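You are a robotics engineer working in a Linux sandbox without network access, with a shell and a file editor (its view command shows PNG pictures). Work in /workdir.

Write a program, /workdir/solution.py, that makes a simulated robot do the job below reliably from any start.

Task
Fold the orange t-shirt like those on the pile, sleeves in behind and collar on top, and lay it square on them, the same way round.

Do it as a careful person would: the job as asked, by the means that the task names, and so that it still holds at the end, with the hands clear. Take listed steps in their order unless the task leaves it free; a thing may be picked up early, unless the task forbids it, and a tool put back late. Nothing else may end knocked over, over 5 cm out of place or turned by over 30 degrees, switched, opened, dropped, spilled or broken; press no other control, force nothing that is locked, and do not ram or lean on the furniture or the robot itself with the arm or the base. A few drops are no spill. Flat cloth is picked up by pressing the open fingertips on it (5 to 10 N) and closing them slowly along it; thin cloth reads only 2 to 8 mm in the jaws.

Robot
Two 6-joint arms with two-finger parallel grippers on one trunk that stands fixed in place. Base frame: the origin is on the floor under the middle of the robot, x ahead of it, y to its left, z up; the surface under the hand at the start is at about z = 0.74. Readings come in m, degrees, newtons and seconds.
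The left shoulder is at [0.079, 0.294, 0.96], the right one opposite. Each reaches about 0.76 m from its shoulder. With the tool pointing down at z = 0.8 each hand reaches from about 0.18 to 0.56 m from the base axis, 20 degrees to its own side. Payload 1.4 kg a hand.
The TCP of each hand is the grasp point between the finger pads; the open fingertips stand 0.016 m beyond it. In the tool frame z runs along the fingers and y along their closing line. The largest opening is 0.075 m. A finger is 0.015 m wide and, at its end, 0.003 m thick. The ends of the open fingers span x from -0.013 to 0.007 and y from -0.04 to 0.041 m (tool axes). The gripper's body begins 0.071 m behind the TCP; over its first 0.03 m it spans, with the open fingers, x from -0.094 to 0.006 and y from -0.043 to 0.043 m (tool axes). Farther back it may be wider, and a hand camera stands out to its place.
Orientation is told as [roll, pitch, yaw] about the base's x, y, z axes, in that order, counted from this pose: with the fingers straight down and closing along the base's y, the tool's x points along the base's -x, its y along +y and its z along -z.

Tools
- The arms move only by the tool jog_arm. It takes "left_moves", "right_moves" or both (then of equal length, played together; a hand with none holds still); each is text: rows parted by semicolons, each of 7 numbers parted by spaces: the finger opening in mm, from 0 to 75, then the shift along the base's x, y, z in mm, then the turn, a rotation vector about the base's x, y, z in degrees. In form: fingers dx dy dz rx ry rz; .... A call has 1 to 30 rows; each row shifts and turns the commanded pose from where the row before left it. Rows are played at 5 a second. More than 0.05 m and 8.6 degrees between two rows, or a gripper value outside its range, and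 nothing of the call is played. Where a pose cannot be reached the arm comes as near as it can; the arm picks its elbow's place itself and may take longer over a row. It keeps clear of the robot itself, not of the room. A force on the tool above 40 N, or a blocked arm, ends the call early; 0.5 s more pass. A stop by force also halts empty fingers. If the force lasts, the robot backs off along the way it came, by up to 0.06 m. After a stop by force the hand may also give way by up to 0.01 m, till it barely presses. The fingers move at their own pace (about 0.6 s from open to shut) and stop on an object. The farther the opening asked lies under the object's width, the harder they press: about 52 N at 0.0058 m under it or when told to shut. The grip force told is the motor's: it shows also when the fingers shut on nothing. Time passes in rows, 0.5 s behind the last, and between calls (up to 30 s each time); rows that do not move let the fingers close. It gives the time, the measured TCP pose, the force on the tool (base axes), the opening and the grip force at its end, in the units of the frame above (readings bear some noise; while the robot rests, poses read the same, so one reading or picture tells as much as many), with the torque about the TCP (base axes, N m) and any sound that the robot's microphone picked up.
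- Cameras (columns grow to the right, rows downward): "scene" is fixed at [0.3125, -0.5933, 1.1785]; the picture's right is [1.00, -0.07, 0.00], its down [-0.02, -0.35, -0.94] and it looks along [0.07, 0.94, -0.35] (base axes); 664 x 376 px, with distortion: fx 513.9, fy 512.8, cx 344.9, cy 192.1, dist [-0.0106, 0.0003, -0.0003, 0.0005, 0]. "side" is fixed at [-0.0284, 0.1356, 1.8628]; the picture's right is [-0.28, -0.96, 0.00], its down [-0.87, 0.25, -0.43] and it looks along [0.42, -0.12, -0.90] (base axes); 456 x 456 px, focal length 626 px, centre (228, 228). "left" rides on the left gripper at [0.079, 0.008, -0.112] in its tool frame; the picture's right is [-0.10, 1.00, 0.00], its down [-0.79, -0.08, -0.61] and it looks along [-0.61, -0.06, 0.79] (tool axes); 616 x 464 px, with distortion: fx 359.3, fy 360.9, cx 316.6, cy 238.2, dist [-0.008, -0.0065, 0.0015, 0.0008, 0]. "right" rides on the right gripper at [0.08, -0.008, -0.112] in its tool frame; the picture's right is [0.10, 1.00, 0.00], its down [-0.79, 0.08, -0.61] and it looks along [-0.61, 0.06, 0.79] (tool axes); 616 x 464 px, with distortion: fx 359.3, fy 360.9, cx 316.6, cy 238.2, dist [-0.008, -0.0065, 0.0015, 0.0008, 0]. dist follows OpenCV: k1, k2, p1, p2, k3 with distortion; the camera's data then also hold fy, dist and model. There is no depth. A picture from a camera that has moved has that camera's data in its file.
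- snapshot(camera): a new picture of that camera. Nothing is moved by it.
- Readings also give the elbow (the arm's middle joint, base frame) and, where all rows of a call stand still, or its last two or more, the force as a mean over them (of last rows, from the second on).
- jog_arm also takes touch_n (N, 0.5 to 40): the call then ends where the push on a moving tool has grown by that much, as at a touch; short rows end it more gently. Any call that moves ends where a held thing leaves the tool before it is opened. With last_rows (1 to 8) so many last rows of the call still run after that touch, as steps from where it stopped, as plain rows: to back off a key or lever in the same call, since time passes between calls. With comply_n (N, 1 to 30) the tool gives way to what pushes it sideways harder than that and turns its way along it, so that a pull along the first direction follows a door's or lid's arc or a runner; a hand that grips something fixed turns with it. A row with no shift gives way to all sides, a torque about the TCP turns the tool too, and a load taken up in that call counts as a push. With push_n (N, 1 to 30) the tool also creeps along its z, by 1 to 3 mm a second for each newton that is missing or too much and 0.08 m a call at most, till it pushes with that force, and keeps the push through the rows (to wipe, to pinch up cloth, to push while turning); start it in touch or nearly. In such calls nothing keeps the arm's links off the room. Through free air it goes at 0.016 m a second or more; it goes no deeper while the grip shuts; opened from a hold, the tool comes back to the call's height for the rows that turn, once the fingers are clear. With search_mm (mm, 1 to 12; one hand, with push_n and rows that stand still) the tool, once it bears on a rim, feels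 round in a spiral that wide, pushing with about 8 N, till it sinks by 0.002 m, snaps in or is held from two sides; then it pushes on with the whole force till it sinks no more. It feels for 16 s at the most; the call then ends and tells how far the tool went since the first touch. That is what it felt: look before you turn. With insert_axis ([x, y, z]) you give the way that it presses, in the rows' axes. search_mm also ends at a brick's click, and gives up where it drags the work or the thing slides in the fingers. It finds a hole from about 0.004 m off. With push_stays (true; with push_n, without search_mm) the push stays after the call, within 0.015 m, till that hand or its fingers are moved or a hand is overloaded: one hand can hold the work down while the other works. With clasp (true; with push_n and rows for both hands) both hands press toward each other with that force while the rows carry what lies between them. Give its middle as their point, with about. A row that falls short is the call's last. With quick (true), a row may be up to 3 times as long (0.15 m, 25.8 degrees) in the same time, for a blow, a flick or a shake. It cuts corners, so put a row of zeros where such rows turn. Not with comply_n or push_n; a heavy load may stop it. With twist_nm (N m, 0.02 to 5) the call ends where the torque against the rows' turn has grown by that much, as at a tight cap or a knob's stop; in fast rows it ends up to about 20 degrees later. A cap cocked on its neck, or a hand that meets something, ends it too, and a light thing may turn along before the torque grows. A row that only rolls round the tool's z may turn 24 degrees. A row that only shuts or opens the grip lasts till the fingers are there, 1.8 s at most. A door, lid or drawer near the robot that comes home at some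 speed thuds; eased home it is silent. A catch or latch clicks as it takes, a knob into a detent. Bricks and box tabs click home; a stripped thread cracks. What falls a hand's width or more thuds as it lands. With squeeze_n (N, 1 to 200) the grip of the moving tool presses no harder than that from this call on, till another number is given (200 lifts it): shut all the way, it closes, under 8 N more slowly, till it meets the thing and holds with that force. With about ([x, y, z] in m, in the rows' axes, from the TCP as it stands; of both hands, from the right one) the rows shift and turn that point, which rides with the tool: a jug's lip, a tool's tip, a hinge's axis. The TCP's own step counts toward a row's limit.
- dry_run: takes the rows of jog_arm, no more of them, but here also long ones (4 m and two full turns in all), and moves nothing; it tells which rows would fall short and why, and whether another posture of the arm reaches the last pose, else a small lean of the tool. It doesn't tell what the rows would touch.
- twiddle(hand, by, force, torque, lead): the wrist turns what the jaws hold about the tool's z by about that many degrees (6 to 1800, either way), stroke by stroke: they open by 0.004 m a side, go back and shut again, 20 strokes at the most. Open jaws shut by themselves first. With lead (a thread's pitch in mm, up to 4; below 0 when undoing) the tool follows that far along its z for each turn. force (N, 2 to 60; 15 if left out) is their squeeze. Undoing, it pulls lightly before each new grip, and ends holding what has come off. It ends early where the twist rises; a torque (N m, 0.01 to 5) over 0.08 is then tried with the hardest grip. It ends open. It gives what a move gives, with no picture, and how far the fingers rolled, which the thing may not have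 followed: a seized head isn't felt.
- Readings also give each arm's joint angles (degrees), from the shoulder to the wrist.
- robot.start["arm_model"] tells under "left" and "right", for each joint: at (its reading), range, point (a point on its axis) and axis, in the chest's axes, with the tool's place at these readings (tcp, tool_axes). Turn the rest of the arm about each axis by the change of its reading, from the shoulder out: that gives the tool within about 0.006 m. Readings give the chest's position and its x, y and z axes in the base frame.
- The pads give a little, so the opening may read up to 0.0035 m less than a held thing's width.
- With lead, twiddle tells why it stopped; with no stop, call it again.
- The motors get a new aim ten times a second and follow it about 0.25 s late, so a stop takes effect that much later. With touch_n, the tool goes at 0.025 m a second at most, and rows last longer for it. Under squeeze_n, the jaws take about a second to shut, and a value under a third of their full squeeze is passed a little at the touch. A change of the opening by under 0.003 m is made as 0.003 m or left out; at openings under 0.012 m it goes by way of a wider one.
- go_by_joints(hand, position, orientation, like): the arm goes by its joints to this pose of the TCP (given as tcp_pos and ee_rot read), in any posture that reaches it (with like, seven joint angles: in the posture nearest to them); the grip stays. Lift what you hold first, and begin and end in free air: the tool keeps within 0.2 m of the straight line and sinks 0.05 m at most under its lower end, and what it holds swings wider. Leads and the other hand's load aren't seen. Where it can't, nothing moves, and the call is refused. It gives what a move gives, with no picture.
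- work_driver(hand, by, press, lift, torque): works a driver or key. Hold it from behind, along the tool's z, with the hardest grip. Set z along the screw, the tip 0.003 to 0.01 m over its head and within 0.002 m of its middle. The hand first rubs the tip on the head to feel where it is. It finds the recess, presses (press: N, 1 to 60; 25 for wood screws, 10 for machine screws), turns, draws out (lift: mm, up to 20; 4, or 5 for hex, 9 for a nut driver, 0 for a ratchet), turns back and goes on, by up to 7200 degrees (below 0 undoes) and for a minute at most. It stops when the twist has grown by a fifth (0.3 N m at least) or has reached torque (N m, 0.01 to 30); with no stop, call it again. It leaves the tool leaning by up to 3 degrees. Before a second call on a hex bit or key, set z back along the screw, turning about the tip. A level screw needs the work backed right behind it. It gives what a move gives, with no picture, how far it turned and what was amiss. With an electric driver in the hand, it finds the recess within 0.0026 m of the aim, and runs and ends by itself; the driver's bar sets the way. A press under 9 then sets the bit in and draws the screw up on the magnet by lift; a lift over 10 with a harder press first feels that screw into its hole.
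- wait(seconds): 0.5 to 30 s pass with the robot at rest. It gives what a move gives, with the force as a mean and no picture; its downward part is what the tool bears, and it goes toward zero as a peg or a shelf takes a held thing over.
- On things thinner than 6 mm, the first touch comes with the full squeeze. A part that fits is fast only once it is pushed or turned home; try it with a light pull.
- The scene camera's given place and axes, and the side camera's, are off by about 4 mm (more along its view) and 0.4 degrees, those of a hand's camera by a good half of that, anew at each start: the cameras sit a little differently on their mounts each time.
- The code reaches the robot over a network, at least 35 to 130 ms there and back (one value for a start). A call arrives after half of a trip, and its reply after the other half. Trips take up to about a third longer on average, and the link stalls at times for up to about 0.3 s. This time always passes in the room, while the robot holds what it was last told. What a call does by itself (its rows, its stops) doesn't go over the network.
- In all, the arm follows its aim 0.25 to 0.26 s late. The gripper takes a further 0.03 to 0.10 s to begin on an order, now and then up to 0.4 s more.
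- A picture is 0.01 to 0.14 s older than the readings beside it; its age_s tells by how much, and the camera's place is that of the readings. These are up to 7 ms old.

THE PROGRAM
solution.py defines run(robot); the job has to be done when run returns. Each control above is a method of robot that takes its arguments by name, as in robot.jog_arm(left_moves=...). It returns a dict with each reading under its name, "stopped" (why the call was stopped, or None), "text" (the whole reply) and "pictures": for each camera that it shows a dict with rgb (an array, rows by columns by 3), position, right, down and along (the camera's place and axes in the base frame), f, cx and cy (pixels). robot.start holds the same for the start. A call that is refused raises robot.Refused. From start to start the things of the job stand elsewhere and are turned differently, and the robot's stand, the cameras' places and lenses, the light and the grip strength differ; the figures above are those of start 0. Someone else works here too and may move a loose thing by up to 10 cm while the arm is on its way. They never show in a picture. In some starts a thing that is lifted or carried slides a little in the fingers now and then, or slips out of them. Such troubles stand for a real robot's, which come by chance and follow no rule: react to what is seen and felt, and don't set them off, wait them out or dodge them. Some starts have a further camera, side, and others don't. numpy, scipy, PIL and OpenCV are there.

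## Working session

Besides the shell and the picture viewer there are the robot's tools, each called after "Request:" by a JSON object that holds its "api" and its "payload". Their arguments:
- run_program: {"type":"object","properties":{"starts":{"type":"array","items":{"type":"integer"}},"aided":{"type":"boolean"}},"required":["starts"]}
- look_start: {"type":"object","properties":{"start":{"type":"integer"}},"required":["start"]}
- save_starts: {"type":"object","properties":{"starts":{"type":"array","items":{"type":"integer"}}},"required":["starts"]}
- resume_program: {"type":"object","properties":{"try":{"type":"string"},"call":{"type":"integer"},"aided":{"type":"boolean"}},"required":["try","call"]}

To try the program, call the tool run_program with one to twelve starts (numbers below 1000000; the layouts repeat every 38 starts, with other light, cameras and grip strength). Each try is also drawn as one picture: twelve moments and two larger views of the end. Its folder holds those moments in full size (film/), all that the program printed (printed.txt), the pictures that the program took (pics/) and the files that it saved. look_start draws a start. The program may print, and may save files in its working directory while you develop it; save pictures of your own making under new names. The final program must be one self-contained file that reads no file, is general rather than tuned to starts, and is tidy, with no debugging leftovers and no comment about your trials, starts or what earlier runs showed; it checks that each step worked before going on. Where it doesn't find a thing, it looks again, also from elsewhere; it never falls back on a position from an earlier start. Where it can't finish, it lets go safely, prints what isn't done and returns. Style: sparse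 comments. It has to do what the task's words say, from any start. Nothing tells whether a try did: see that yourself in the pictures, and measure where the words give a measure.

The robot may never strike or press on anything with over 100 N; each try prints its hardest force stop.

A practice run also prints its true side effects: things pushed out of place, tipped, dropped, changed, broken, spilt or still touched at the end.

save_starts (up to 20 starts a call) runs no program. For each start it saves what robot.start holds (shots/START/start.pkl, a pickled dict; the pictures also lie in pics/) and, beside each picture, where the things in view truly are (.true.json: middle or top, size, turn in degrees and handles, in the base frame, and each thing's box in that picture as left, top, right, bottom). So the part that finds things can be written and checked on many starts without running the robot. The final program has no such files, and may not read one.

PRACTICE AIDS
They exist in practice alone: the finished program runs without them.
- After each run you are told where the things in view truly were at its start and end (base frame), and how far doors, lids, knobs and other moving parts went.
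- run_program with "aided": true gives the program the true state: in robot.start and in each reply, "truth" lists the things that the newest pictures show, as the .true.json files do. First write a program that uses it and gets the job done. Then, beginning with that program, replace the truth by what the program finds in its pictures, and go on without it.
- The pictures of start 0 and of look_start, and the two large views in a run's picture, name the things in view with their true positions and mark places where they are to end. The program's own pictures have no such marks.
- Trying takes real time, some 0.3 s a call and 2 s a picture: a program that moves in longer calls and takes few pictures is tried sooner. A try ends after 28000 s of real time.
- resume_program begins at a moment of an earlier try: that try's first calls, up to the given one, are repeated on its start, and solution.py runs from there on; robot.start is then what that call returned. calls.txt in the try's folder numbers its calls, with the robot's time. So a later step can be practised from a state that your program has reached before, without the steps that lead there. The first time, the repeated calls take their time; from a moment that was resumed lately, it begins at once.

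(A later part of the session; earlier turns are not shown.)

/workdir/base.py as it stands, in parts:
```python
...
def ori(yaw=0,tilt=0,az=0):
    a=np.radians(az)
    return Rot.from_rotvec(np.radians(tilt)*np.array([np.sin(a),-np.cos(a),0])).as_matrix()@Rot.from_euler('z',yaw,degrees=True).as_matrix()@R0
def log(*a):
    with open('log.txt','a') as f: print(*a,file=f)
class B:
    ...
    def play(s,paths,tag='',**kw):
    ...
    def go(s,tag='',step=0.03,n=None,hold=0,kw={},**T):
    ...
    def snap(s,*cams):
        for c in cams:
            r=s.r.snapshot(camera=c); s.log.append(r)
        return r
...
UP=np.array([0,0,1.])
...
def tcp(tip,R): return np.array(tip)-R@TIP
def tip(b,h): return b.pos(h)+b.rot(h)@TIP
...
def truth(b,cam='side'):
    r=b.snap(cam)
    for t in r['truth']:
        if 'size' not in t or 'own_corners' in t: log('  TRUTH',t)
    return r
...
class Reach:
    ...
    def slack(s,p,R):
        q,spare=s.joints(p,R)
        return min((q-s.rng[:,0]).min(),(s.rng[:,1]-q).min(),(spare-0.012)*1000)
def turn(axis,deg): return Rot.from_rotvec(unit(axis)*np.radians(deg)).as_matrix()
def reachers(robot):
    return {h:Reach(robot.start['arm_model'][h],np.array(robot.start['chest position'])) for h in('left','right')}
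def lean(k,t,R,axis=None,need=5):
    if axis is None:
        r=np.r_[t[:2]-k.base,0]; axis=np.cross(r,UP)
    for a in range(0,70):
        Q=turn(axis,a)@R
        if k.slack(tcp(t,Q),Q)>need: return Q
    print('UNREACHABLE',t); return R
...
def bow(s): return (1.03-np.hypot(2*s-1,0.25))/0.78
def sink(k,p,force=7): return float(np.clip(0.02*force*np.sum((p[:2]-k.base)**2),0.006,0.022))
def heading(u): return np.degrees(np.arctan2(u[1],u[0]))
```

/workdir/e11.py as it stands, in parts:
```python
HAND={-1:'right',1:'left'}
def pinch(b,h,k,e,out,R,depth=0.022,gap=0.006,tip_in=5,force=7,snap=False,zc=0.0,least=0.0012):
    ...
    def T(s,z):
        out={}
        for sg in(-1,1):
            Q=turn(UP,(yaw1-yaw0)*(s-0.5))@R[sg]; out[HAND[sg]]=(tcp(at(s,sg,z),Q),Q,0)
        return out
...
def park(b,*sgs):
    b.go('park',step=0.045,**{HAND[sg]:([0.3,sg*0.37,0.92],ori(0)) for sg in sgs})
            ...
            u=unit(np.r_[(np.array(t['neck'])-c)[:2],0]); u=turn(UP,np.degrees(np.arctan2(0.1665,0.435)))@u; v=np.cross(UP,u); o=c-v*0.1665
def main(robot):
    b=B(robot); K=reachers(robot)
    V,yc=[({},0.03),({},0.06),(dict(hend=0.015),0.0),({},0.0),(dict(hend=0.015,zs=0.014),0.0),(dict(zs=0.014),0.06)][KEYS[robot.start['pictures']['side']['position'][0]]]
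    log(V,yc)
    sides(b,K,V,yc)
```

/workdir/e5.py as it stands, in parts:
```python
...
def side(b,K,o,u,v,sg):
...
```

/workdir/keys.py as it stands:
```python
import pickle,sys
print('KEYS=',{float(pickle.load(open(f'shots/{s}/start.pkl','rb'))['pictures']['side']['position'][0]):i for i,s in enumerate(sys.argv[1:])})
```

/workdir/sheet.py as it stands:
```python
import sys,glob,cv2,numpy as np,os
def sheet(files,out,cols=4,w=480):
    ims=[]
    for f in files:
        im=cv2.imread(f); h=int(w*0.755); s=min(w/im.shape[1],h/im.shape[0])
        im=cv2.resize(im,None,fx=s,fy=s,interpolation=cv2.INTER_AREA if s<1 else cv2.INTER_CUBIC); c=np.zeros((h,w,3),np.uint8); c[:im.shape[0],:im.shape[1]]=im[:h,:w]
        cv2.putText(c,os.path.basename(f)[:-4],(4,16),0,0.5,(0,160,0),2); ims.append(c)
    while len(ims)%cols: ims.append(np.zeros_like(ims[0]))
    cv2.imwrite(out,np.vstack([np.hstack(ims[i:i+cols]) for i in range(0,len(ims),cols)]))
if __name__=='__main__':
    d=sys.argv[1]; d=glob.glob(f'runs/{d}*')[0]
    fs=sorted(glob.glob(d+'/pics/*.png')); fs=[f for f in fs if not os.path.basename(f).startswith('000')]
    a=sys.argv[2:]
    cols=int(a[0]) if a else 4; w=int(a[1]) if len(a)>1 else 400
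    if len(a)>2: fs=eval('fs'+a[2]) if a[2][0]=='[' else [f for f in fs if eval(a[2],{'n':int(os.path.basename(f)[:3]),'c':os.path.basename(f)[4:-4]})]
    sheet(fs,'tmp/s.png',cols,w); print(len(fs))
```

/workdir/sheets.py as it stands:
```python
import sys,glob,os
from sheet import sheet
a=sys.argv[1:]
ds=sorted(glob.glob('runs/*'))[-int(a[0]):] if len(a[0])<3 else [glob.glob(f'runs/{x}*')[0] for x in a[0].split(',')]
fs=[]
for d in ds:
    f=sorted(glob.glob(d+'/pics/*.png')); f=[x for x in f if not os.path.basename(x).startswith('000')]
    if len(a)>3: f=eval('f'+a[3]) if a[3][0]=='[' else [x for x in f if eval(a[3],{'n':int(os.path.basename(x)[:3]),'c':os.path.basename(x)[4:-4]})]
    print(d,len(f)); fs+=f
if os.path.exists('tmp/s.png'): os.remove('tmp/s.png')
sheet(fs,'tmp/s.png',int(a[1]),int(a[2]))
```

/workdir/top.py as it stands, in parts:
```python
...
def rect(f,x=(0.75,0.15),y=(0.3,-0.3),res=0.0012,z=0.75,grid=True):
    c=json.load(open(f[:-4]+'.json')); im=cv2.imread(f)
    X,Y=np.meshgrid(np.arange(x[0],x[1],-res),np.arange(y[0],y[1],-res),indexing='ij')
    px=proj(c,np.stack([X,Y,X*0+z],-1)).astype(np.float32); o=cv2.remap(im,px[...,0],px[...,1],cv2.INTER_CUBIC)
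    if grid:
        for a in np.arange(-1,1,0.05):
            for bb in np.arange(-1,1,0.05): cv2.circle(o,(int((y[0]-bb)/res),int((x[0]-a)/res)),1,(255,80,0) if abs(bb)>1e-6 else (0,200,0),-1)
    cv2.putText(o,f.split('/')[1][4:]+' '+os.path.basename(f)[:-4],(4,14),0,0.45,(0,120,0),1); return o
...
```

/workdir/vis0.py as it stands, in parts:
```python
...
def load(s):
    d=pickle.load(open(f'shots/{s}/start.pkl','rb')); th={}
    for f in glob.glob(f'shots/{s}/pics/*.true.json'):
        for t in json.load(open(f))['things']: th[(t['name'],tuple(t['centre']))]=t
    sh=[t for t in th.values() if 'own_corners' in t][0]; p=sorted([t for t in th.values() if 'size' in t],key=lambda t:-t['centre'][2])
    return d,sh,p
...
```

View /workdir/tmp/s.png

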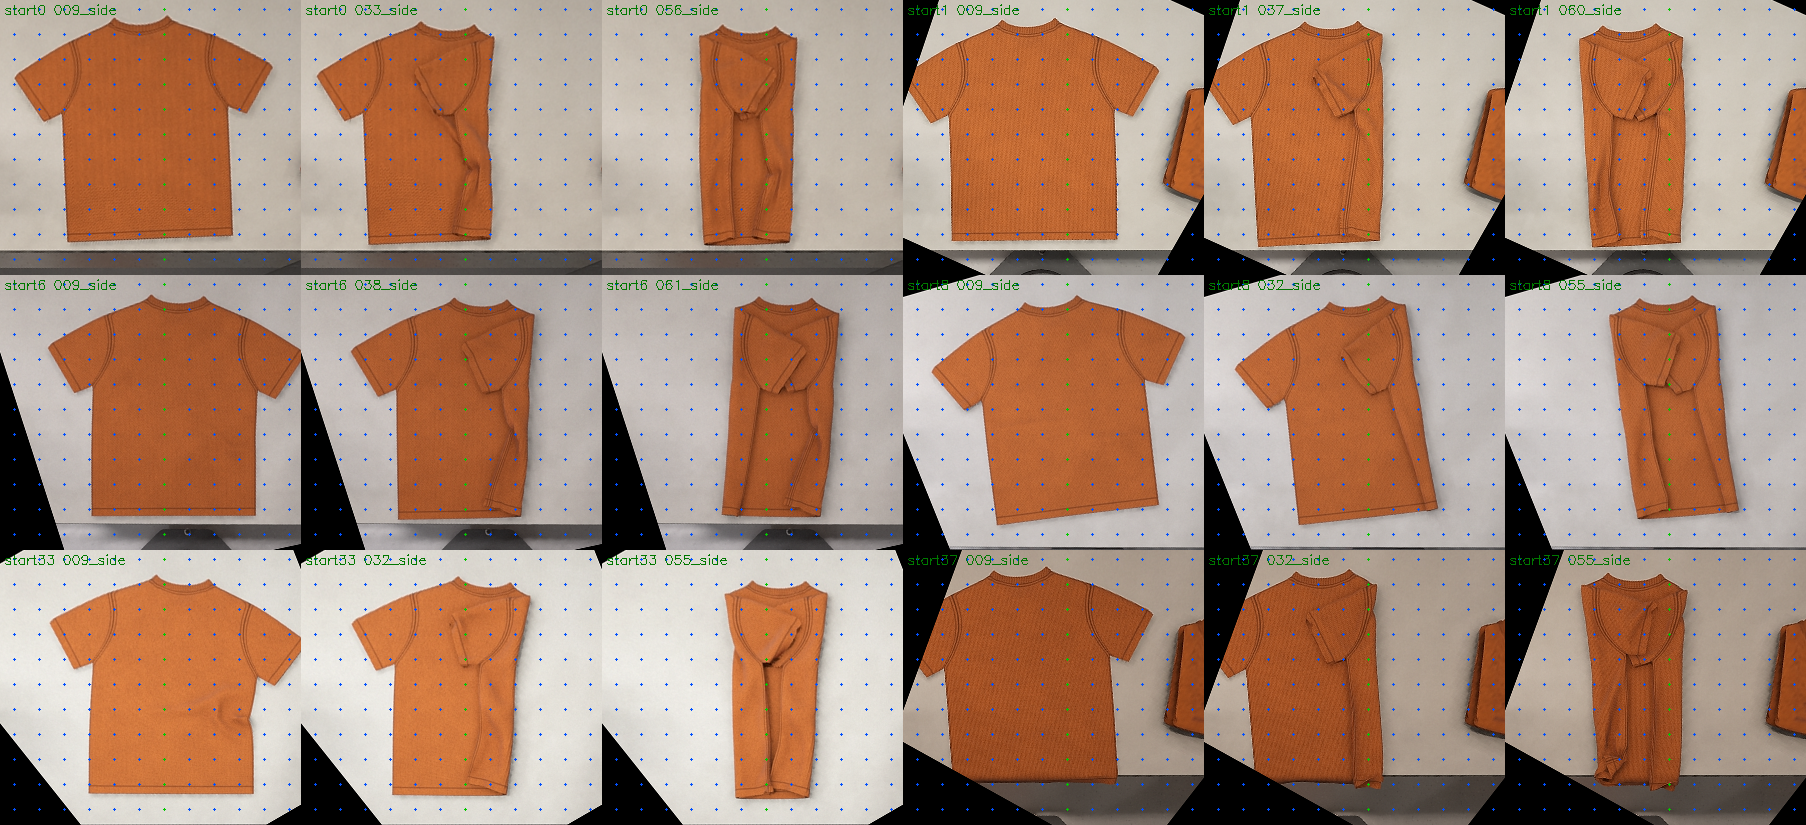

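```bash
cd /workdir; tail -4 runs/018_start1/calls.txt | cut -c1-200; tail -2 runs/018_start33/calls.txt | cut -c1-200;  tail -1 runs/018_start0/calls.txt | cut -c1-200; tail -1 runs/018_start6/calls.txt | cut -c1-200
cat >> base.py <<'E'
import cv2
def project(c,P):
    R=np.array([c['right'],c['down'],c['along']]); q=(P-np.array(c['position']))@R.T
    x=q[...,0]/q[...,2]; y=q[...,1]/q[...,2]
    if 'dist' in c:
        k1,k2,p1,p2,k3=c['dist']; r2=x*x+y*y; k=1+k1*r2+k2*r2*r2+k3*r2**3
        x,y=x*k+2*p1*x*y+p2*(r2+2*x*x),y*k+p1*(r2+2*y*y)+2*p2*x*y
    return np.stack([c['f']*x+c['cx'],c.get('fy',c['f'])*y+c['cy']],-1)
def orange(rgb):
    f=cv2.GaussianBlur(rgb,(0,0),0.8).astype(float); r,g,b=f[...,0],f[...,1],f[...,2]
    return ((r-b)/(r+10)>0.4)&(r>70)&(r>g*1.2)
def blob(c,near,z=0.748):
    X,Y=np.meshgrid(np.arange(0.1,0.85,0.002),np.arange(-0.8,0.6,0.002),indexing='ij')
    px=project(c,np.stack([X,Y,X*0+z],-1)).astype(np.float32)
    m=cv2.remap(orange(c['rgb']).astype(np.uint8),px[...,0],px[...,1],cv2.INTER_NEAREST)
    n,lab,st,ce=cv2.connectedComponentsWithStats(m); best=None
    for i in range(1,n):
        if st[i,4]<1000: continue
        P=np.c_[X[lab==i],Y[lab==i]]; d=np.linalg.norm(P.mean(0)-near[:2])
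        if best is None or d<best[0]: best=(d,P)
    return best[1]
def strip(b):
    P=blob(truth(b)['pictures']['side'],np.array([0.45,0.05]))
    m=P.mean(0); u=np.linalg.svd(P-m,full_matrices=False)[2][0]; u*=np.sign(u[0]); a=(P-m)@u
    v=np.array([-u[1],u[0]]); w=(P-m)@v; a0=np.percentile(a[abs(w)<0.03],0.3)
    log('strip',m,heading(u),'len',a.max()-a0,'widths',[round(np.ptp(w[abs(a-a0-t)<0.003]),3) for t in(0.02,0.1,0.22,0.3,0.39)])
    return np.r_[m+u*a0,Z],np.r_[u,0],np.r_[v,0]
E
python3 - <<'E'
s=open('/workdir/e11.py').read()
s=s[:s.index('def main')]
open('/workdir/lib1.py','w').write(s)
E
cat > e12.py <<'E'
def half(b,K,o,u,v,apex=0.75,uend=0.41,hv=0.0,hd=0.024,tilt=45,**_):
    h='left'; k=K[h]; yaw=heading(u)
    R=ori(yaw-90)
    p0,R=pinch(b,h,k,o+hv*v,-u,R,hd)
    p1=o+uend*u+hv*v; d=np.linalg.norm(p1-p0)/2
    n=28; path=[(tcp(p0,R),R,0)]
    for s in np.arange(1,n+1)/n:
        p=p0+(p1-p0)*s+UP*(apex*d*bow(s)+0.03*s)
        Rs=lean(k,p,ori(yaw-90),need=6); path.append((tcp(p,Rs),Rs,0))
    for a,c in((0,8),(8,15),(15,22),(22,29)):
        b.play({h:path[a:c]},'arc'); b.snap('right')
    path=[]
    for dv,z,g in[(0.004,0.03,8),(0.008,0.03,16),(0.012,0.03,24),(0.02,0.026,24),(0.03,0.024,24),(0.03,0.045,24),(0.0,0.08,24),(-0.03,0.1,24)]:
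        p=p1+u*dv+UP*z; Rs=lean(k,p,ori(yaw-90),need=4); path.append((tcp(p,Rs),Rs,g))
    b.play({h:path},'off'); b.snap('right')
    park(b,1); truth(b)
def main(robot):
    b=B(robot); K=reachers(robot)
    o,u,v=strip(b)
    b.go('watch',step=0.045,right=([0.42,o[1]-0.26,0.9],turn([1,0,0],25)@ori(90)))
    half(b,K,o,u,v,**V)
E
mk(){ (cat base.py lib1.py; echo "V=dict($2)"; cat $1) > solution.py; }; declare -f mk > mk.sh; mk e12.py ""
```

```text
44 82.3 s jog_arm
45 83.6 s jog_arm
46 86.5 s jog_arm
47 86.6 s snapshot
42 78.4 s jog_arm
43 78.5 s snapshot
43 77.2 s snapshot
47 85.9 s snapshot
```

```bash
cd /workdir; python3 - <<'E'
import pickle,numpy as np
for s in (0,1,6,33,37,1000):
    d=pickle.load(open(f'shots/{s}/start.pkl','rb')); print(d['chest position'],d['chest axes'],np.round(d['arm_model']['left']['point'][0],4))
d=pickle.load(open(f'shots/1/start.pkl','rb'))
s=open('base.py').read()
s=s.replace("Reach(robot.start['arm_model'][h],","Reach(robot.start.get('arm_model',MODEL)[h],")
s+="MODEL="+repr(d['arm_model'])+"\n"
open('base.py','w').write(s)
E
tail -1 base.py | cut -c1-300; . ./mk.sh; mk e12.py ""
```

```text
[-0.0001, -0.0, 0.9599] [[1.0, 0.0, 0.0], [0.0, 1.0, 0.0], [0.0, 0.0, 1.0]] [ 0.06    0.3    -0.0409]
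[0.0001, 0.0, 0.9599] [[1.0, 0.0004, 0.0], [-0.0004, 1.0, 0.0], [0.0, 0.0, 1.0]] [ 0.06    0.3    -0.0409]
[0.0001, -0.0, 0.96] [[1.0, 0.0, 0.0], [0.0, 1.0, 0.0], [0.0, 0.0, 1.0]] [ 0.06    0.3    -0.0409]
[-0.0002, -0.0002, 0.9601] [[1.0, 0.0, 0.0], [0.0, 1.0, 0.0], [0.0, 0.0, 1.0]] [ 0.06    0.3    -0.0409]
[0.0, 0.0, 0.9598] [[1.0, 0.0, 0.0], [0.0, 1.0, 0.0], [0.0, 0.0, 1.0]] [ 0.06    0.3    -0.0409]
[0.0, -0.0001, 0.9601] [[1.0, 0.0, 0.0], [0.0, 1.0, 0.0], [0.0, 0.0, 1.0]] [ 0.06    0.3    -0.0409]
MODEL={'left': {'at': [12.52, 8.57, 0.0, 101.93, 69.18, 90.13, 12.17], 'range': [[-148.0, 173.0], [-88.0, 118.0], [0.0, 0.0], [2.0, 175.0], [-88.0, 88.0], [2.0, 178.0], [-118.0, 118.0]], 'point': [[0.06, 0.3, -0.0409], [0.0795, 0.2956, 0.0], [0.0795, 0.2956, 0.0], [0.1179, 0.2871, 0.2611], [0.3625, 
```

Request:
{"api": "resume_program", "payload": {"try": "018_start1", "call": 47, "aided": true}}

```text
start 1: the program ran to its end; ended at 112 s after 17 calls; force stops 0; side effects: none; picture: runs/019_start1/film.png
truly, at the start (base frame, m): orange t-shirt middle [0.514, 0.113, 0.742], its own corners (two of the hem, then the upper outer ends) [[0.315, -0.091, 0.742], [0.257, 0.237, 0.742], [0.584, 0.382, 0.743], [0.671, -0.116, 0.743]], the middle of its top edge [0.714, 0.148, 0.742], 100% lying open; folded orange t-shirt middle [0.421, -0.3, 0.771], turned -105.0 degrees; folded orange t-shirt middle [0.431, -0.3, 0.75], turned -108.0 degrees
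truly, at the end (base frame, m): orange t-shirt middle [0.546, 0.075, 0.754], its own corners (two of the hem, then the upper outer ends) [[0.558, 0.06, 0.76], [0.635, 0.088, 0.777], [0.579, 0.042, 0.755], [0.569, 0.103, 0.752]], the middle of its top edge [0.659, 0.082, 0.742], 29% lying open; folded orange t-shirt middle [0.421, -0.3, 0.771], turned -105.0 degrees; folded orange t-shirt middle [0.431, -0.3, 0.75], turned -108.0 degrees
```

```bash
cd /workdir; grep -v TRUTH runs/019*/log.txt | cut -c1-170; python3 sheets.py 1 4 460
```

```text
strip [0.45022312 0.0728089 ] 1.5138167966034985 len 0.4413545709447336 widths [np.float64(0.178), np.float64(0.19), np.float64(0.202), np.float64(0.202), np.float64(0.20
watch t=89.8 right cmd [ 0.42  -0.193  0.9  ] got [0.414, -0.2032, 0.9028] rot [-0.4, -23.9, 87.5] F [-3.8, -1.0, -1.7] w 0.0237 gf 0.1 
above t=93.2 left cmd [0.239  0.0702 0.7723] got [0.2284, 0.074, 0.7773] rot [3.0, 1.0, -88.9] F [-1.8, 4.1, 1.1] w 0.0297 gf 0.0 
down t=95.3 left cmd [0.2469 0.0674 0.7451] got [0.2335, 0.0704, 0.7588] rot [2.9, 1.7, -89.2] F [-3.4, 3.5, 8.6] w 0.0297 gf 0.2 
close t=97.5 left cmd [0.2619 0.0678 0.7438] got [0.2499, 0.0686, 0.759] rot [4.4, 1.8, -89.5] F [-4.9, 3.7, 9.7] w 0.0027 gf 59.4 
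arc t=99.8 left cmd [0.3473 0.0737 0.8523] got [0.3442, 0.0672, 0.8527] rot [0.6, 0.1, -89.2] F [-2.2, 2.0, -0.5] w 0.0027 gf 59.5 
arc t=101.9 left cmd [0.4453 0.0761 0.9181] got [0.4409, 0.0692, 0.9236] rot [1.1, 0.0, -89.2] F [-6.5, 5.1, -1.8] w 0.0027 gf 59.1 
arc t=104.2 left cmd [0.54   0.08   0.8666] got [0.5295, 0.074, 0.8815] rot [10.8, -5.4, -89.9] F [0.2, -0.7, 1.2] w 0.0027 gf 58.9 
arc t=106.5 left cmd [0.6342 0.0836 0.7833] got [0.6197, 0.0771, 0.7951] rot [24.5, -10.0, -91.6] F [-1.7, -0.3, 1.2] w 0.0027 gf 58.6 
off t=108.9 left cmd [0.6051 0.0826 0.854 ] got [0.6125, 0.0777, 0.8502] rot [24.8, -9.1, -92.5] F [-0.2, 0.7, 1.1] w 0.0243 gf 0.1 
park t=112.1 left cmd [0.3  0.37 0.92] got [0.3019, 0.3709, 0.9205] rot [0.1, 0.1, -2.7] F [4.0, 0.8, -0.4] w 0.0243 gf 0.0 
runs/019_start1 8
```

View /workdir/tmp/s.png

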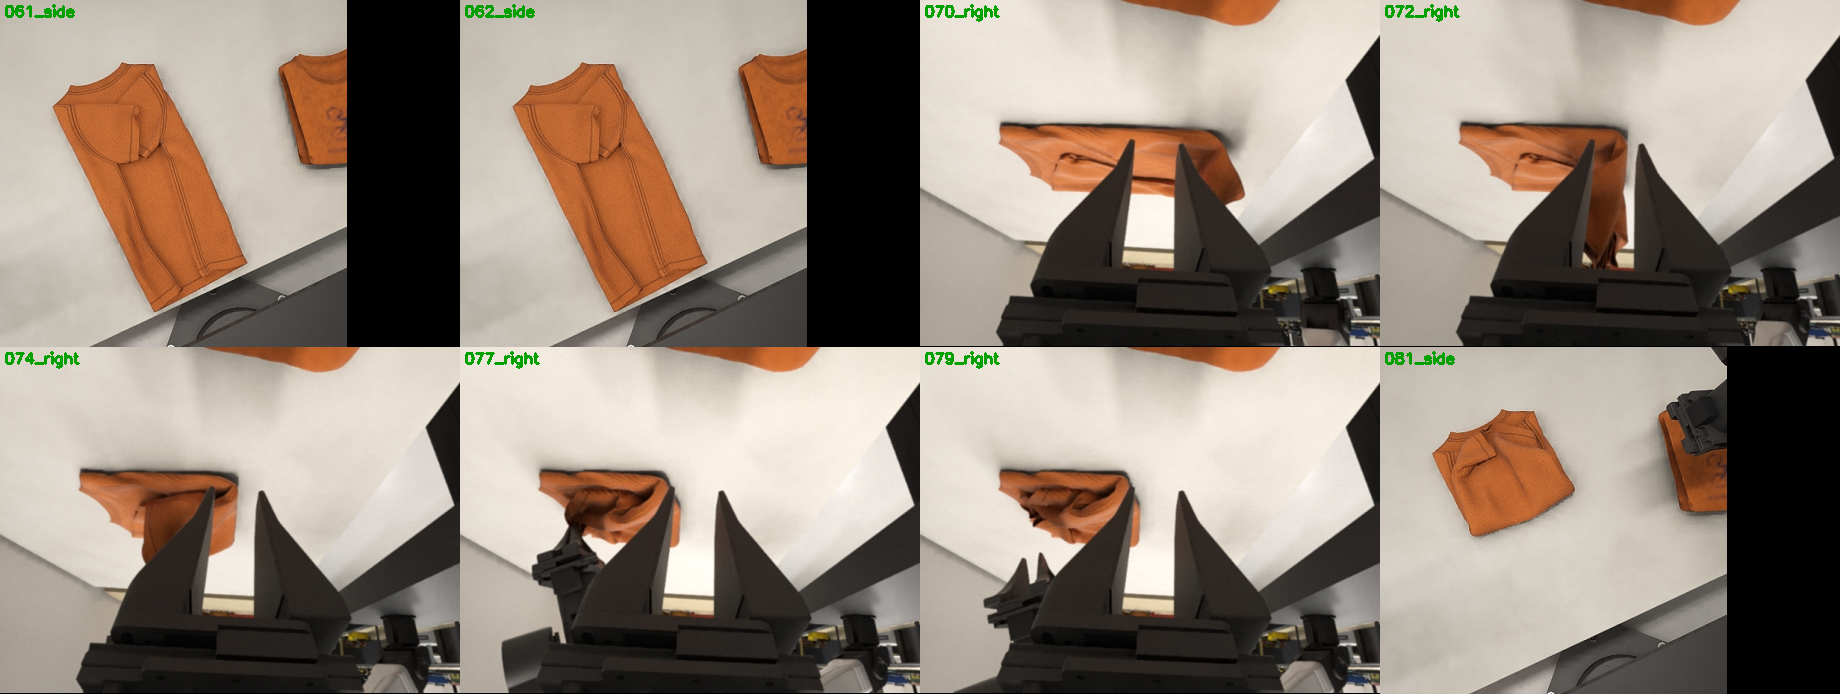

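```bash
cd /workdir; python3 - <<'E'
import cv2,numpy as np
from top import rect
a=rect('runs/019_start1/pics/081_side.png',x=(0.7,0.4),y=(0.22,-0.08),res=0.0006,z=0.76)
b=cv2.imread('runs/019_start1/pics/079_right.png')[60:310,60:360][::-1,::-1]; b=cv2.resize(b,(600,a.shape[0]),interpolation=cv2.INTER_CUBIC)
import glob
c=cv2.imread(sorted(glob.glob('runs/019_start1/film/*'))[-1]); print(c.shape); c=cv2.resize(c,(int(c.shape[1]*a.shape[0]/c.shape[0]),a.shape[0]))
cv2.imwrite('tmp/s.png',np.hstack([a,b,c]))
E
```

```text
(400, 640, 3)
```

View /workdir/tmp/s.png

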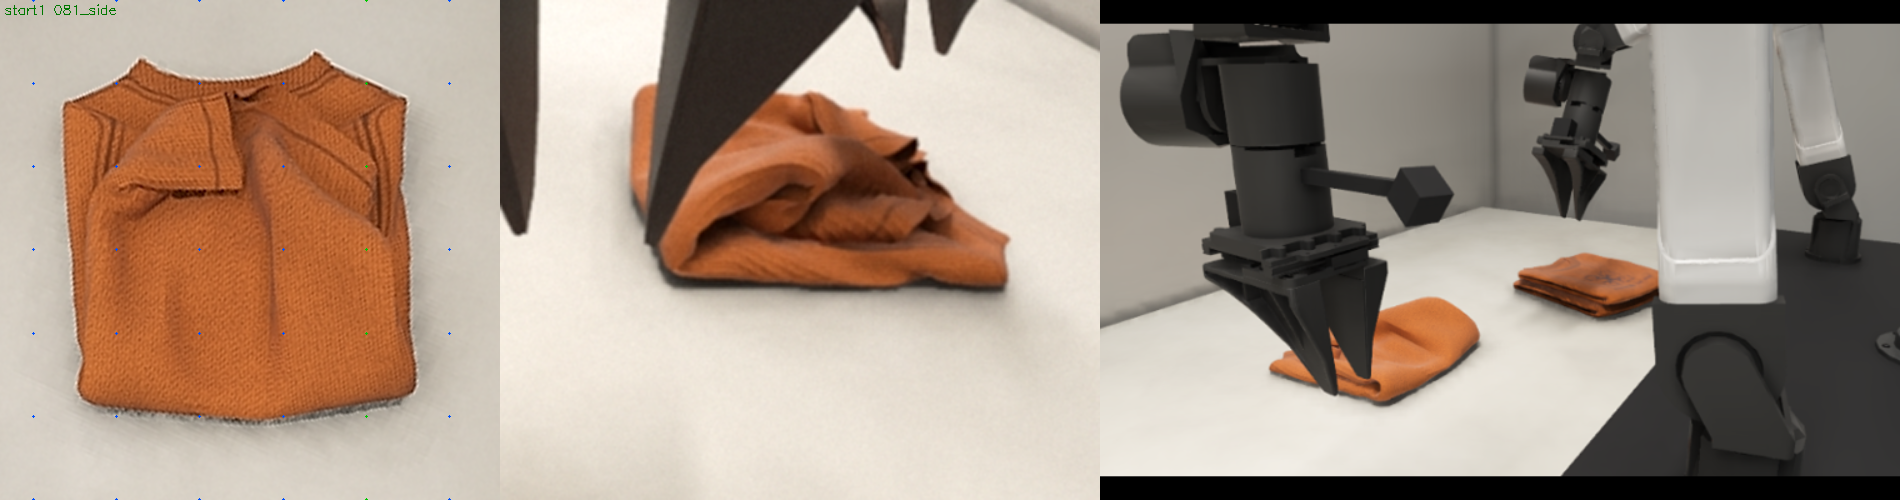

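```bash
cd /workdir; cat >> lib1.py <<'E'
def pinch2(b,K,T,depth=0.022,gap=0.006,tip_in=5,force=7,least=0.0012,zc=0.0):
    span=depth+gap; C={};Q={};W={};D={};P={}
    for h,(e,out,R) in T.items():
        C[h]=e+out*(gap-span/2); C[h][2]=Z+zc; P[h]=sink(K[h],C[h],force)
        Q[h]=turn(np.cross(UP,out),tip_in)@R
        y=Q[h][:,1]; W[h]=span/np.hypot(*y[:2]); D[h]=abs(y[2])*W[h]/2+abs(Q[h][2,0])*0.007
    b.go('over',step=0.045,**{h:(tcp(C[h]+UP*(0.05+D[h]),Q[h]),Q[h],W[h]*1000) for h in T})
    b.go('above',hold=2,step=0.02,**{h:(tcp(C[h]+UP*(0.018+D[h]),Q[h]),Q[h],W[h]*1000) for h in T})
    for h in T: d=C[h]-tip(b,h); d[2]=0; C[h]=C[h]+d*0.9
    b.go('down',step=0.005,hold=1,**{h:(tcp(C[h]-UP*(P[h]-D[h]),Q[h]),) for h in T})
    inner={h:tip(b,h)-T[h][1]*span/2 for h in T}
    fs=list(np.arange(1,0.35,-0.13)[1:])+[0,0,0,0]
    b.play({h:[(tcp(C[h]-T[h][1]*0.5*span*(1-f)-UP*(P[h]-D[h]),Q[h]),Q[h],W[h]*1000*f) for f in fs] for h in T},'close')
    for h in T: inner[h][2]=Z
    return inner,Q
def half2(b,K,o,u,v,apex=0.75,uend=0.41,hv=0.065,hd=0.024,th=28,zend=0.03,zs=0.02,sweep=0.04,watch=False,**_):
    yaw=heading(u)
    def pose(sg,p,pitch=0):
        for a in np.arange(pitch,60,1.5):
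            R=turn(v,-a)@turn(u,-sg*th)@ori(yaw-sg*90)
            if K[HAND[sg]].slack(tcp(p,R),R)>5: break
        return R
    p0,Q=pinch2(b,K,{HAND[sg]:(o+sg*hv*v,-u,turn(u,-sg*th)@ori(yaw-sg*90)) for sg in(-1,1)},hd)
    def at(sg,a,z,g):
        p=o+u*a+v*sg*hv+UP*z; R=pose(sg,p); return tcp(p,R),R,g
    d=(uend-hd)/2; n=26
    path=[(hd+2*d*s,apex*d*bow(s)+zend*s,0) for s in np.arange(1,n+1)/n]
    b.play({HAND[sg]:[at(sg,*x) for x in path[:13]] for sg in(-1,1)},'arc'); b.snap('scene')
    b.play({HAND[sg]:[at(sg,*x) for x in path[13:]+path[-1:]] for sg in(-1,1)},'arc'); b.snap('scene')
    path=[(uend+0.004,zend,8),(uend+0.008,zend,16),(uend+0.012,zend,24),(uend+0.02,zs+0.003,24),(uend+sweep*0.75,zs,24),(uend+sweep,zs,24),(uend+sweep,zs+0.02,24),(uend+0.02,0.08,24),(uend-0.03,0.11,24)]
    b.play({HAND[sg]:[at(sg,*x) for x in path] for sg in(-1,1)},'off')
    b.go('apart',step=0.045,**{HAND[sg]:(o+0.22*u+sg*0.2*v+UP*0.16,ori(-sg*45)) for sg in(-1,1)})
    park(b,-1,1); truth(b); b.snap('scene')
E
cat > e12.py <<'E'
def main(robot):
    b=B(robot); K=reachers(robot)
    o,u,v=strip(b)
    half2(b,K,o,u,v,**V)
E
. ./mk.sh; mk e12.py ""
```

```text
(no output)
```

Request:
{"api": "resume_program", "payload": {"try": "018_start1", "call": 47, "aided": true}}

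```text
start 1: the program ran to its end; ended at 111 s after 14 calls; force stops 0; side effects: none; picture: runs/020_start1/film.png
truly, at the start (base frame, m): orange t-shirt middle [0.514, 0.113, 0.742], its own corners (two of the hem, then the upper outer ends) [[0.315, -0.091, 0.742], [0.257, 0.237, 0.742], [0.584, 0.382, 0.743], [0.671, -0.116, 0.743]], the middle of its top edge [0.714, 0.148, 0.742], 100% lying open; folded orange t-shirt middle [0.421, -0.3, 0.771], turned -105.0 degrees; folded orange t-shirt middle [0.431, -0.3, 0.75], turned -108.0 degrees
truly, at the end (base frame, m): orange t-shirt middle [0.548, 0.075, 0.751], its own corners (two of the hem, then the upper outer ends) [[0.637, 0.065, 0.744], [0.658, 0.106, 0.745], [0.58, 0.041, 0.752], [0.571, 0.104, 0.751]], the middle of its top edge [0.66, 0.082, 0.742], 30% lying open; folded orange t-shirt middle [0.421, -0.3, 0.771], turned -105.0 degrees; folded orange t-shirt middle [0.431, -0.3, 0.75], turned -108.0 degrees
```

```bash
cd /workdir; cat > last.py <<'E'
import sys,glob,cv2,numpy as np,os
from top import rect
n=int(sys.argv[1]); rows=[]
kw=eval('dict('+(sys.argv[2] if len(sys.argv)>2 else 'x=(0.72,0.38),y=(0.24,-0.1),res=0.001,z=0.76')+')')
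for d in sorted(glob.glob('runs/*'))[-n:]:
    ims=[rect(sorted(glob.glob(d+'/pics/*side.png'))[-1],**kw)]; H=ims[0].shape[0]
    for f in [f for f in sorted(glob.glob(d+'/pics/*scene.png')) if '000_' not in f][-3:]:
        c=cv2.imread(f)[40:,230:]; ims.append(cv2.resize(c,(int(c.shape[1]*H/c.shape[0]),H)))
    rows.append(np.hstack(ims))
W=max(r.shape[1] for r in rows); cv2.imwrite('tmp/s.png',np.vstack([np.pad(r,((0,0),(0,W-r.shape[1]),(0,0))) for r in rows]))
E
grep -v TRUTH runs/020*/log.txt | cut -c1-170; python3 last.py 1
```

```text
strip [0.45023164 0.07282301] 1.5136661532669098 len 0.44135480900175994 widths [np.float64(0.178), np.float64(0.19), np.float64(0.202), np.float64(0.202), np.float64(0.2
over t=90.0 right cmd [ 0.2414 -0.0079  0.8073] got [0.2324, -0.0269, 0.8075] rot [-4.6, -25.9, 91.5] F [-1.6, -2.8, 0.3] w 0.0297 gf 0.1 
over t=90.0 left cmd [0.2374 0.1424 0.8073] got [0.231, 0.1461, 0.8099] rot [4.1, -25.9, -89.9] F [0.8, 1.2, 2.1] w 0.0297 gf 0.2 
above t=91.4 right cmd [ 0.2414 -0.0079  0.7753] got [0.2419, -0.0117, 0.7843] rot [-6.8, -27.8, 93.6] F [0.3, -0.5, 2.9] w 0.0297 gf 0.0 
above t=91.4 left cmd [0.2374 0.1424 0.7753] got [0.2354, 0.1413, 0.7794] rot [5.7, -26.9, -91.8] F [0.0, 0.4, 3.0] w 0.0297 gf 0.0 
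down t=93.8 right cmd [ 0.2405 -0.0044  0.7398] got [0.2436, -0.0039, 0.7555] rot [-7.4, -28.6, 94.3] F [-0.9, -4.6, 12.6] w 0.0297 gf 0.0 
down t=93.8 left cmd [0.2393 0.1432 0.7488] got [0.241, 0.1335, 0.7629] rot [6.8, -28.8, -92.7] F [-2.8, 3.5, 20.4] w 0.0297 gf 0.2 
close t=96.1 right cmd [ 0.2555 -0.004   0.7398] got [0.2556, 0.0065, 0.7564] rot [-8.4, -31.0, 95.4] F [-3.7, -3.6, 7.6] w 0.0018 gf 55.1 
close t=96.1 left cmd [0.2543 0.1436 0.7488] got [0.2528, 0.1279, 0.7615] rot [7.3, -30.4, -94.1] F [-6.1, 1.2, 12.5] w 0.0027 gf 58.7 
arc t=99.3 right cmd [ 0.4504 -0.0024  0.9125] got [0.4483, -0.0025, 0.9209] rot [-2.6, -28.5, 92.0] F [-6.9, -2.8, -0.9] w 0.0018 gf 55.3 
arc t=99.3 left cmd [0.4465 0.1479 0.9125] got [0.4412, 0.1453, 0.9172] rot [1.8, -26.9, -90.8] F [-4.5, -0.2, -1.4] w 0.0027 gf 59.3 
arc t=103.2 right cmd [0.6373 0.0026 0.781 ] got [0.6222, 0.0027, 0.786] rot [-29.7, -25.0, 105.2] F [-8.4, -2.6, 1.3] w 0.0018 gf 55.0 
arc t=103.2 left cmd [0.6361 0.1529 0.7821] got [0.619, 0.146, 0.7868] rot [14.4, -26.7, -96.7] F [-9.9, 0.7, 0.1] w 0.0027 gf 59.1 
off t=106.0 right cmd [0.6079 0.0018 0.8615] got [0.6215, -0.0023, 0.8669] rot [-33.0, -24.6, 105.9] F [5.8, 1.2, 0.2] w 0.0243 gf 0.0 
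off t=106.0 left cmd [0.6068 0.1521 0.8624] got [0.6084, 0.1527, 0.8498] rot [14.6, -25.4, -97.3] F [1.2, -0.3, -1.9] w 0.0237 gf 0.1 
apart t=108.2 right cmd [ 0.4567 -0.1271  0.9   ] got [0.4585, -0.1242, 0.8885] rot [0.1, -0.6, 47.5] F [4.9, 2.5, 0.3] w 0.0243 gf 0.0 
apart t=108.2 left cmd [0.4462 0.2728 0.9   ] got [0.4458, 0.2663, 0.8937] rot [-1.5, -0.5, -48.8] F [6.2, -1.3, 0.5] w 0.0237 gf 0.0 
park t=110.5 right cmd [ 0.3  -0.37  0.92] got [0.2943, -0.3729, 0.9216] rot [-0.1, 0.8, -0.2] F [4.6, -1.1, 1.2] w 0.0243 gf 0.0 
park t=110.5 left cmd [0.3  0.37 0.92] got [0.2929, 0.3678, 0.9218] rot [-1.0, 1.5, -2.6] F [4.6, 0.7, 0.5] w 0.0237 gf 0.1 
```

View /workdir/tmp/s.png

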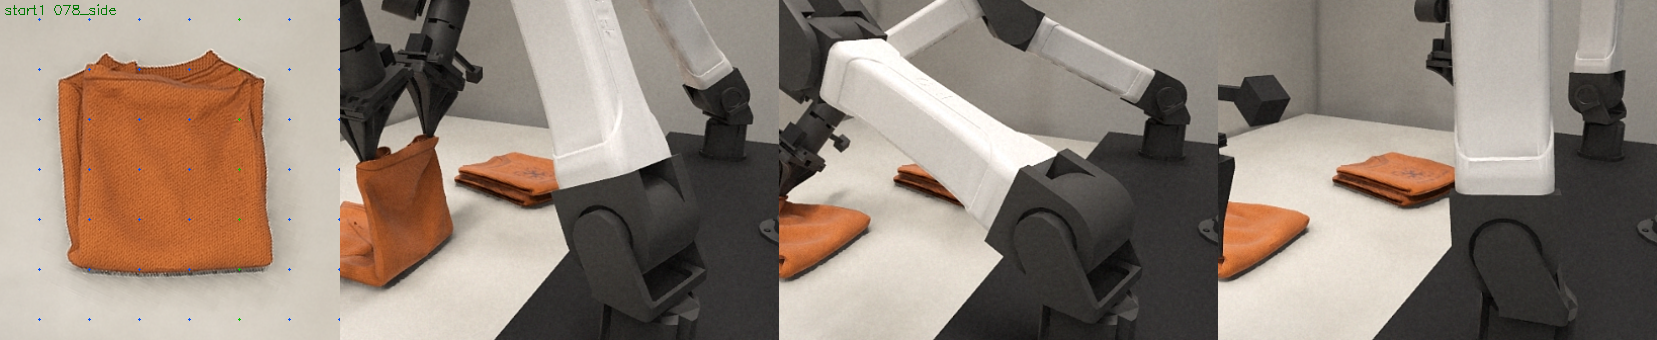

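```bash
cd /workdir; tail -1 runs/020_start1/calls.txt; cat >> lib1.py <<'E'
def packet(b):
    P=blob(truth(b)['pictures']['side'],np.array([0.55,0.05]))
    (cx,cy),(w,h),a=cv2.minAreaRect(P.astype(np.float32)); a=(a+45)%90-45
    u=turn(UP,a)[:,0]; v=np.cross(UP,u); A=P@u[:2]; Bv=P@v[:2]
    o=u*np.percentile(A,0.7)+v*(np.percentile(Bv,1)+np.percentile(Bv,99))/2; o[2]=Z
    log('packet',o,a,np.ptp(A),np.ptp(Bv)); return o,u,v,np.ptp(A)
def pile(b):
    t=max([t for t in b.last['truth'] if 'size' in t],key=lambda t:t['centre'][2]); log(t)
    return np.array(t['centre']),t['yaw']+90
def carry(b,K,o,u,v,L,pc,pyaw,pd=0.032,ptip=20,tilt=55,over=0.02,**_):
    h='right'; k=K[h]; yaw=heading(u)
    p0,R=pinch(b,h,k,o,-u,ori(yaw+90),pd,gap=0.008,tip_in=ptip,snap=True,least=0.002)
    b.snap(h)
    top=np.array([0.37,-0.1,Z+0.25]); path=[]
    for s in np.arange(1,15)/14:
        p=p0+(top-p0)*[s*s,s*s,np.sin(s*np.pi/2)]; Q=lean(k,p,turn(v,-ptip*(1-s))@ori(yaw+90)); path.append((tcp(p,Q),Q,0))
    b.play({h:path},'lift'); b.snap('scene')
    path=[]
    for s in np.arange(1,25)/24:
        Q=lean(k,top,ori(yaw+90+(pyaw-yaw-180)*s)); path.append((tcp(top,Q),Q,0))
    b.play({h:path},'spin'); b.snap('scene')
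    U=turn(UP,pyaw)[:,0]; Vv=np.cross(UP,U); zt=pc[2]+0.0105; hang=L-pd+0.005
    near=pc-U*L/2; near[2]=zt
    def at(a,z,t,g=0):
        p=near+U*a+UP*z; Q=lean(k,p,turn(Vv,-t)@ori(pyaw-90)); return tcp(p,Q),Q,g
    a0=L+over-0.02
    b.go('across',step=0.025,**{h:at(a0,hang+0.03,35)}); b.snap('scene')
    path=[]; n=20
    for s in np.arange(0,n+1)/n:
        path.append(at(pd+(a0-pd)*(1-s)**1.0,0.014+(hang-0.014)*np.cos(s*np.pi/2)**1.2*(1-0.25*np.sin(s*np.pi)),35+(tilt-35)*s))
    b.play({h:path[:8]},'lay'); b.snap('scene')
    b.play({h:path[8:]+path[-1:]},'lay'); b.snap('scene',h)
    b.play({h:[at(pd,0.014,tilt,10),at(pd-0.003,0.016,tilt,18),at(pd-0.01,0.017,tilt,24),at(pd-0.02,0.017,tilt,26),at(pd-0.035,0.017,tilt,26),at(pd-0.05,0.02,tilt,26),at(pd-0.06,0.05,tilt-8,26),at(pd-0.06,0.09,tilt-16,26)]},'off')
    b.snap(h)
    b.go('away',step=0.045,**{h:([0.3,-0.1,0.98],ori(-30))}); truth(b); b.snap('scene')
E
cat > e13.py <<'E'
def main(robot):
    b=B(robot); K=reachers(robot)
    o,u,v,L=packet(b); pc,pyaw=pile(b)
    carry(b,K,o,u,v,L,pc,pyaw,**V)
E
. ./mk.sh; mk e13.py ""
```

```text
61 110.7 s snapshot
```

Request:
{"api": "resume_program", "payload": {"try": "020_start1", "call": 61, "aided": true}}

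```text
start 1: the program ran to its end; ended at 143 s after 22 calls; force stops 0; side effects: none; picture: runs/021_start1/film.png
truly, at the start (base frame, m): orange t-shirt middle [0.514, 0.113, 0.742], its own corners (two of the hem, then the upper outer ends) [[0.315, -0.091, 0.742], [0.257, 0.237, 0.742], [0.584, 0.382, 0.743], [0.671, -0.116, 0.743]], the middle of its top edge [0.714, 0.148, 0.742], 100% lying open; folded orange t-shirt middle [0.421, -0.3, 0.771], turned -105.0 degrees; folded orange t-shirt middle [0.431, -0.3, 0.75], turned -108.0 degrees
truly, at the end (base frame, m): orange t-shirt middle [0.457, -0.319, 0.804], its own corners (two of the hem, then the upper outer ends) [[0.505, -0.286, 0.783], [0.479, -0.333, 0.783], [0.522, -0.304, 0.783], [0.528, -0.349, 0.782]], the middle of its top edge [0.545, -0.319, 0.766], 23% lying open; folded orange t-shirt middle [0.421, -0.3, 0.771], turned -105.0 degrees; folded orange t-shirt middle [0.431, -0.3, 0.75], turned -108.0 degrees
UNREACHABLE [ 0.37 -0.1   0.99]
UNREACHABLE [ 0.37 -0.1   0.99]
UNREACHABLE [ 0.37 -0.1   0.99]
UNREACHABLE [ 0.38064661 -0.28918734  0.83376515]
UNREACHABLE [ 0.37134524 -0.28669505  0.8239021 ]
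UNREACHABLE [ 0.36204388 -0.28420275  0.81378644]
UNREACHABLE [ 0.35274251 -0.28171046  0.80381945]
UNREACHABLE [ 0.34344114 -0.27921817  0.7955    ]
UNREACHABLE [ 0.34344114 -0.27921817  0.7955    ]
UNREACHABLE [ 0.34054336 -0.27844171  0.7975    ]
UNREACHABLE [ 0.33378188 -0.27662998  0.7985    ]
UNREACHABLE [ 0.32412262 -0.27404179  0.7985    ]
UNREACHABLE [ 0.30963374 -0.2701595   0.7985    ]
UNREACHABLE [ 0.29514485 -0.26627721  0.8015    ]
UNREACHABLE [ 0.28548559 -0.26368902  0.8315    ]
UNREACHABLE [ 0.28548559 -0.26368902  0.8715    ]
```

```bash
cd /workdir; grep -v TRUTH runs/021*/log.txt | cut -c1-170; python3 sheets.py 1 4 460 '[2:]'
```

```text
packet [0.4537648  0.06958409 0.74      ] 3.2154836654663086 0.22458967772512295 0.2084802494898816
{'name': 'folded orange t-shirt', 'centre': [0.421, -0.3, 0.771], 'size': [0.189, 0.229, 0.021], 'yaw': -105.0, 'tilt': 0, 'foot_top_z': [0.761, 0.782]}
above t=114.5 right cmd [0.4605 0.0662 0.7771] got [0.4618, 0.0686, 0.7857] rot [-20.7, -5.1, 93.3] F [-5.2, -7.5, 0.2] w 0.0414 gf 0.1 
down t=117.0 right cmd [0.4595 0.0641 0.7401] got [0.4627, 0.0692, 0.7645] rot [-20.9, -4.9, 93.5] F [-1.5, -0.2, 5.6] w 0.0414 gf 0.0 
close t=119.9 right cmd [0.4794 0.0652 0.7329] got [0.4825, 0.0763, 0.7585] rot [-22.4, -5.2, 94.1] F [-5.5, -5.1, 4.3] w 0.0036 gf 58.9 
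lift t=123.7 right cmd [ 0.3692 -0.1036  1.0059] got [0.3742, -0.0989, 1.0037] rot [-4.4, -2.3, 92.9] F [3.6, 2.1, 1.7] w 0.0036 gf 59.1 
spin t=129.1 right cmd [ 0.3708 -0.0971  1.006 ] got [0.3731, -0.0957, 1.001] rot [-0.4, -0.8, -87.7] F [2.6, 0.7, 0.6] w 0.0036 gf 59.5 
STOP ['right hand out of reach, approached as far as the arm canrow 23 (row 23: joint 6 at its end (1 is at the shoulder); short by 0.001 m and 6.0 degrees)'] None
across t=132.1 right cmd [ 0.5214 -0.3238  1.0222] got [0.5116, -0.3245, 1.0246] rot [32.6, 0.7, -107.7] F [1.2, 1.2, 1.3] w 0.0036 gf 58.9 
lay t=134.5 right cmd [ 0.4548 -0.3059  0.9252] got [0.4469, -0.307, 0.9186] rot [38.5, 1.3, -106.5] F [4.5, -0.6, -0.2] w 0.0036 gf 59.1 
lay t=137.4 right cmd [ 0.3316 -0.2729  0.8047] got [0.3548, -0.2825, 0.8336] rot [50.7, 2.0, -106.1] F [1.1, -1.3, 2.2] w 0.0036 gf 59.1 
STOP ['right hand out of reach, approached as far as the arm canrow 11 (row 11: joint 3 at its end (1 is at the shoulder); short by 0.012 m and 1.0 degrees)'] None
off t=139.1 right cmd [ 0.2765 -0.2582  0.8839] got [0.3569, -0.2824, 0.8356] rot [51.5, 2.1, -106.3] F [0.3, -1.5, 3.0] w 0.0105 gf 0.1 
STOP ['right hand out of reach, approached as far as the arm canrow 1 (row 1: joint 3 at its end (1 is at the shoulder); short by 0.038 m and 5.0 degrees)'] None
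away t=142.3 right cmd [ 0.3  -0.1   0.98] got [0.3134, -0.0994, 0.9772] rot [3.4, -2.2, -32.1] F [-2.0, -1.7, -2.2] w 0.0264 gf 0.1 
runs/021_start1 11
```

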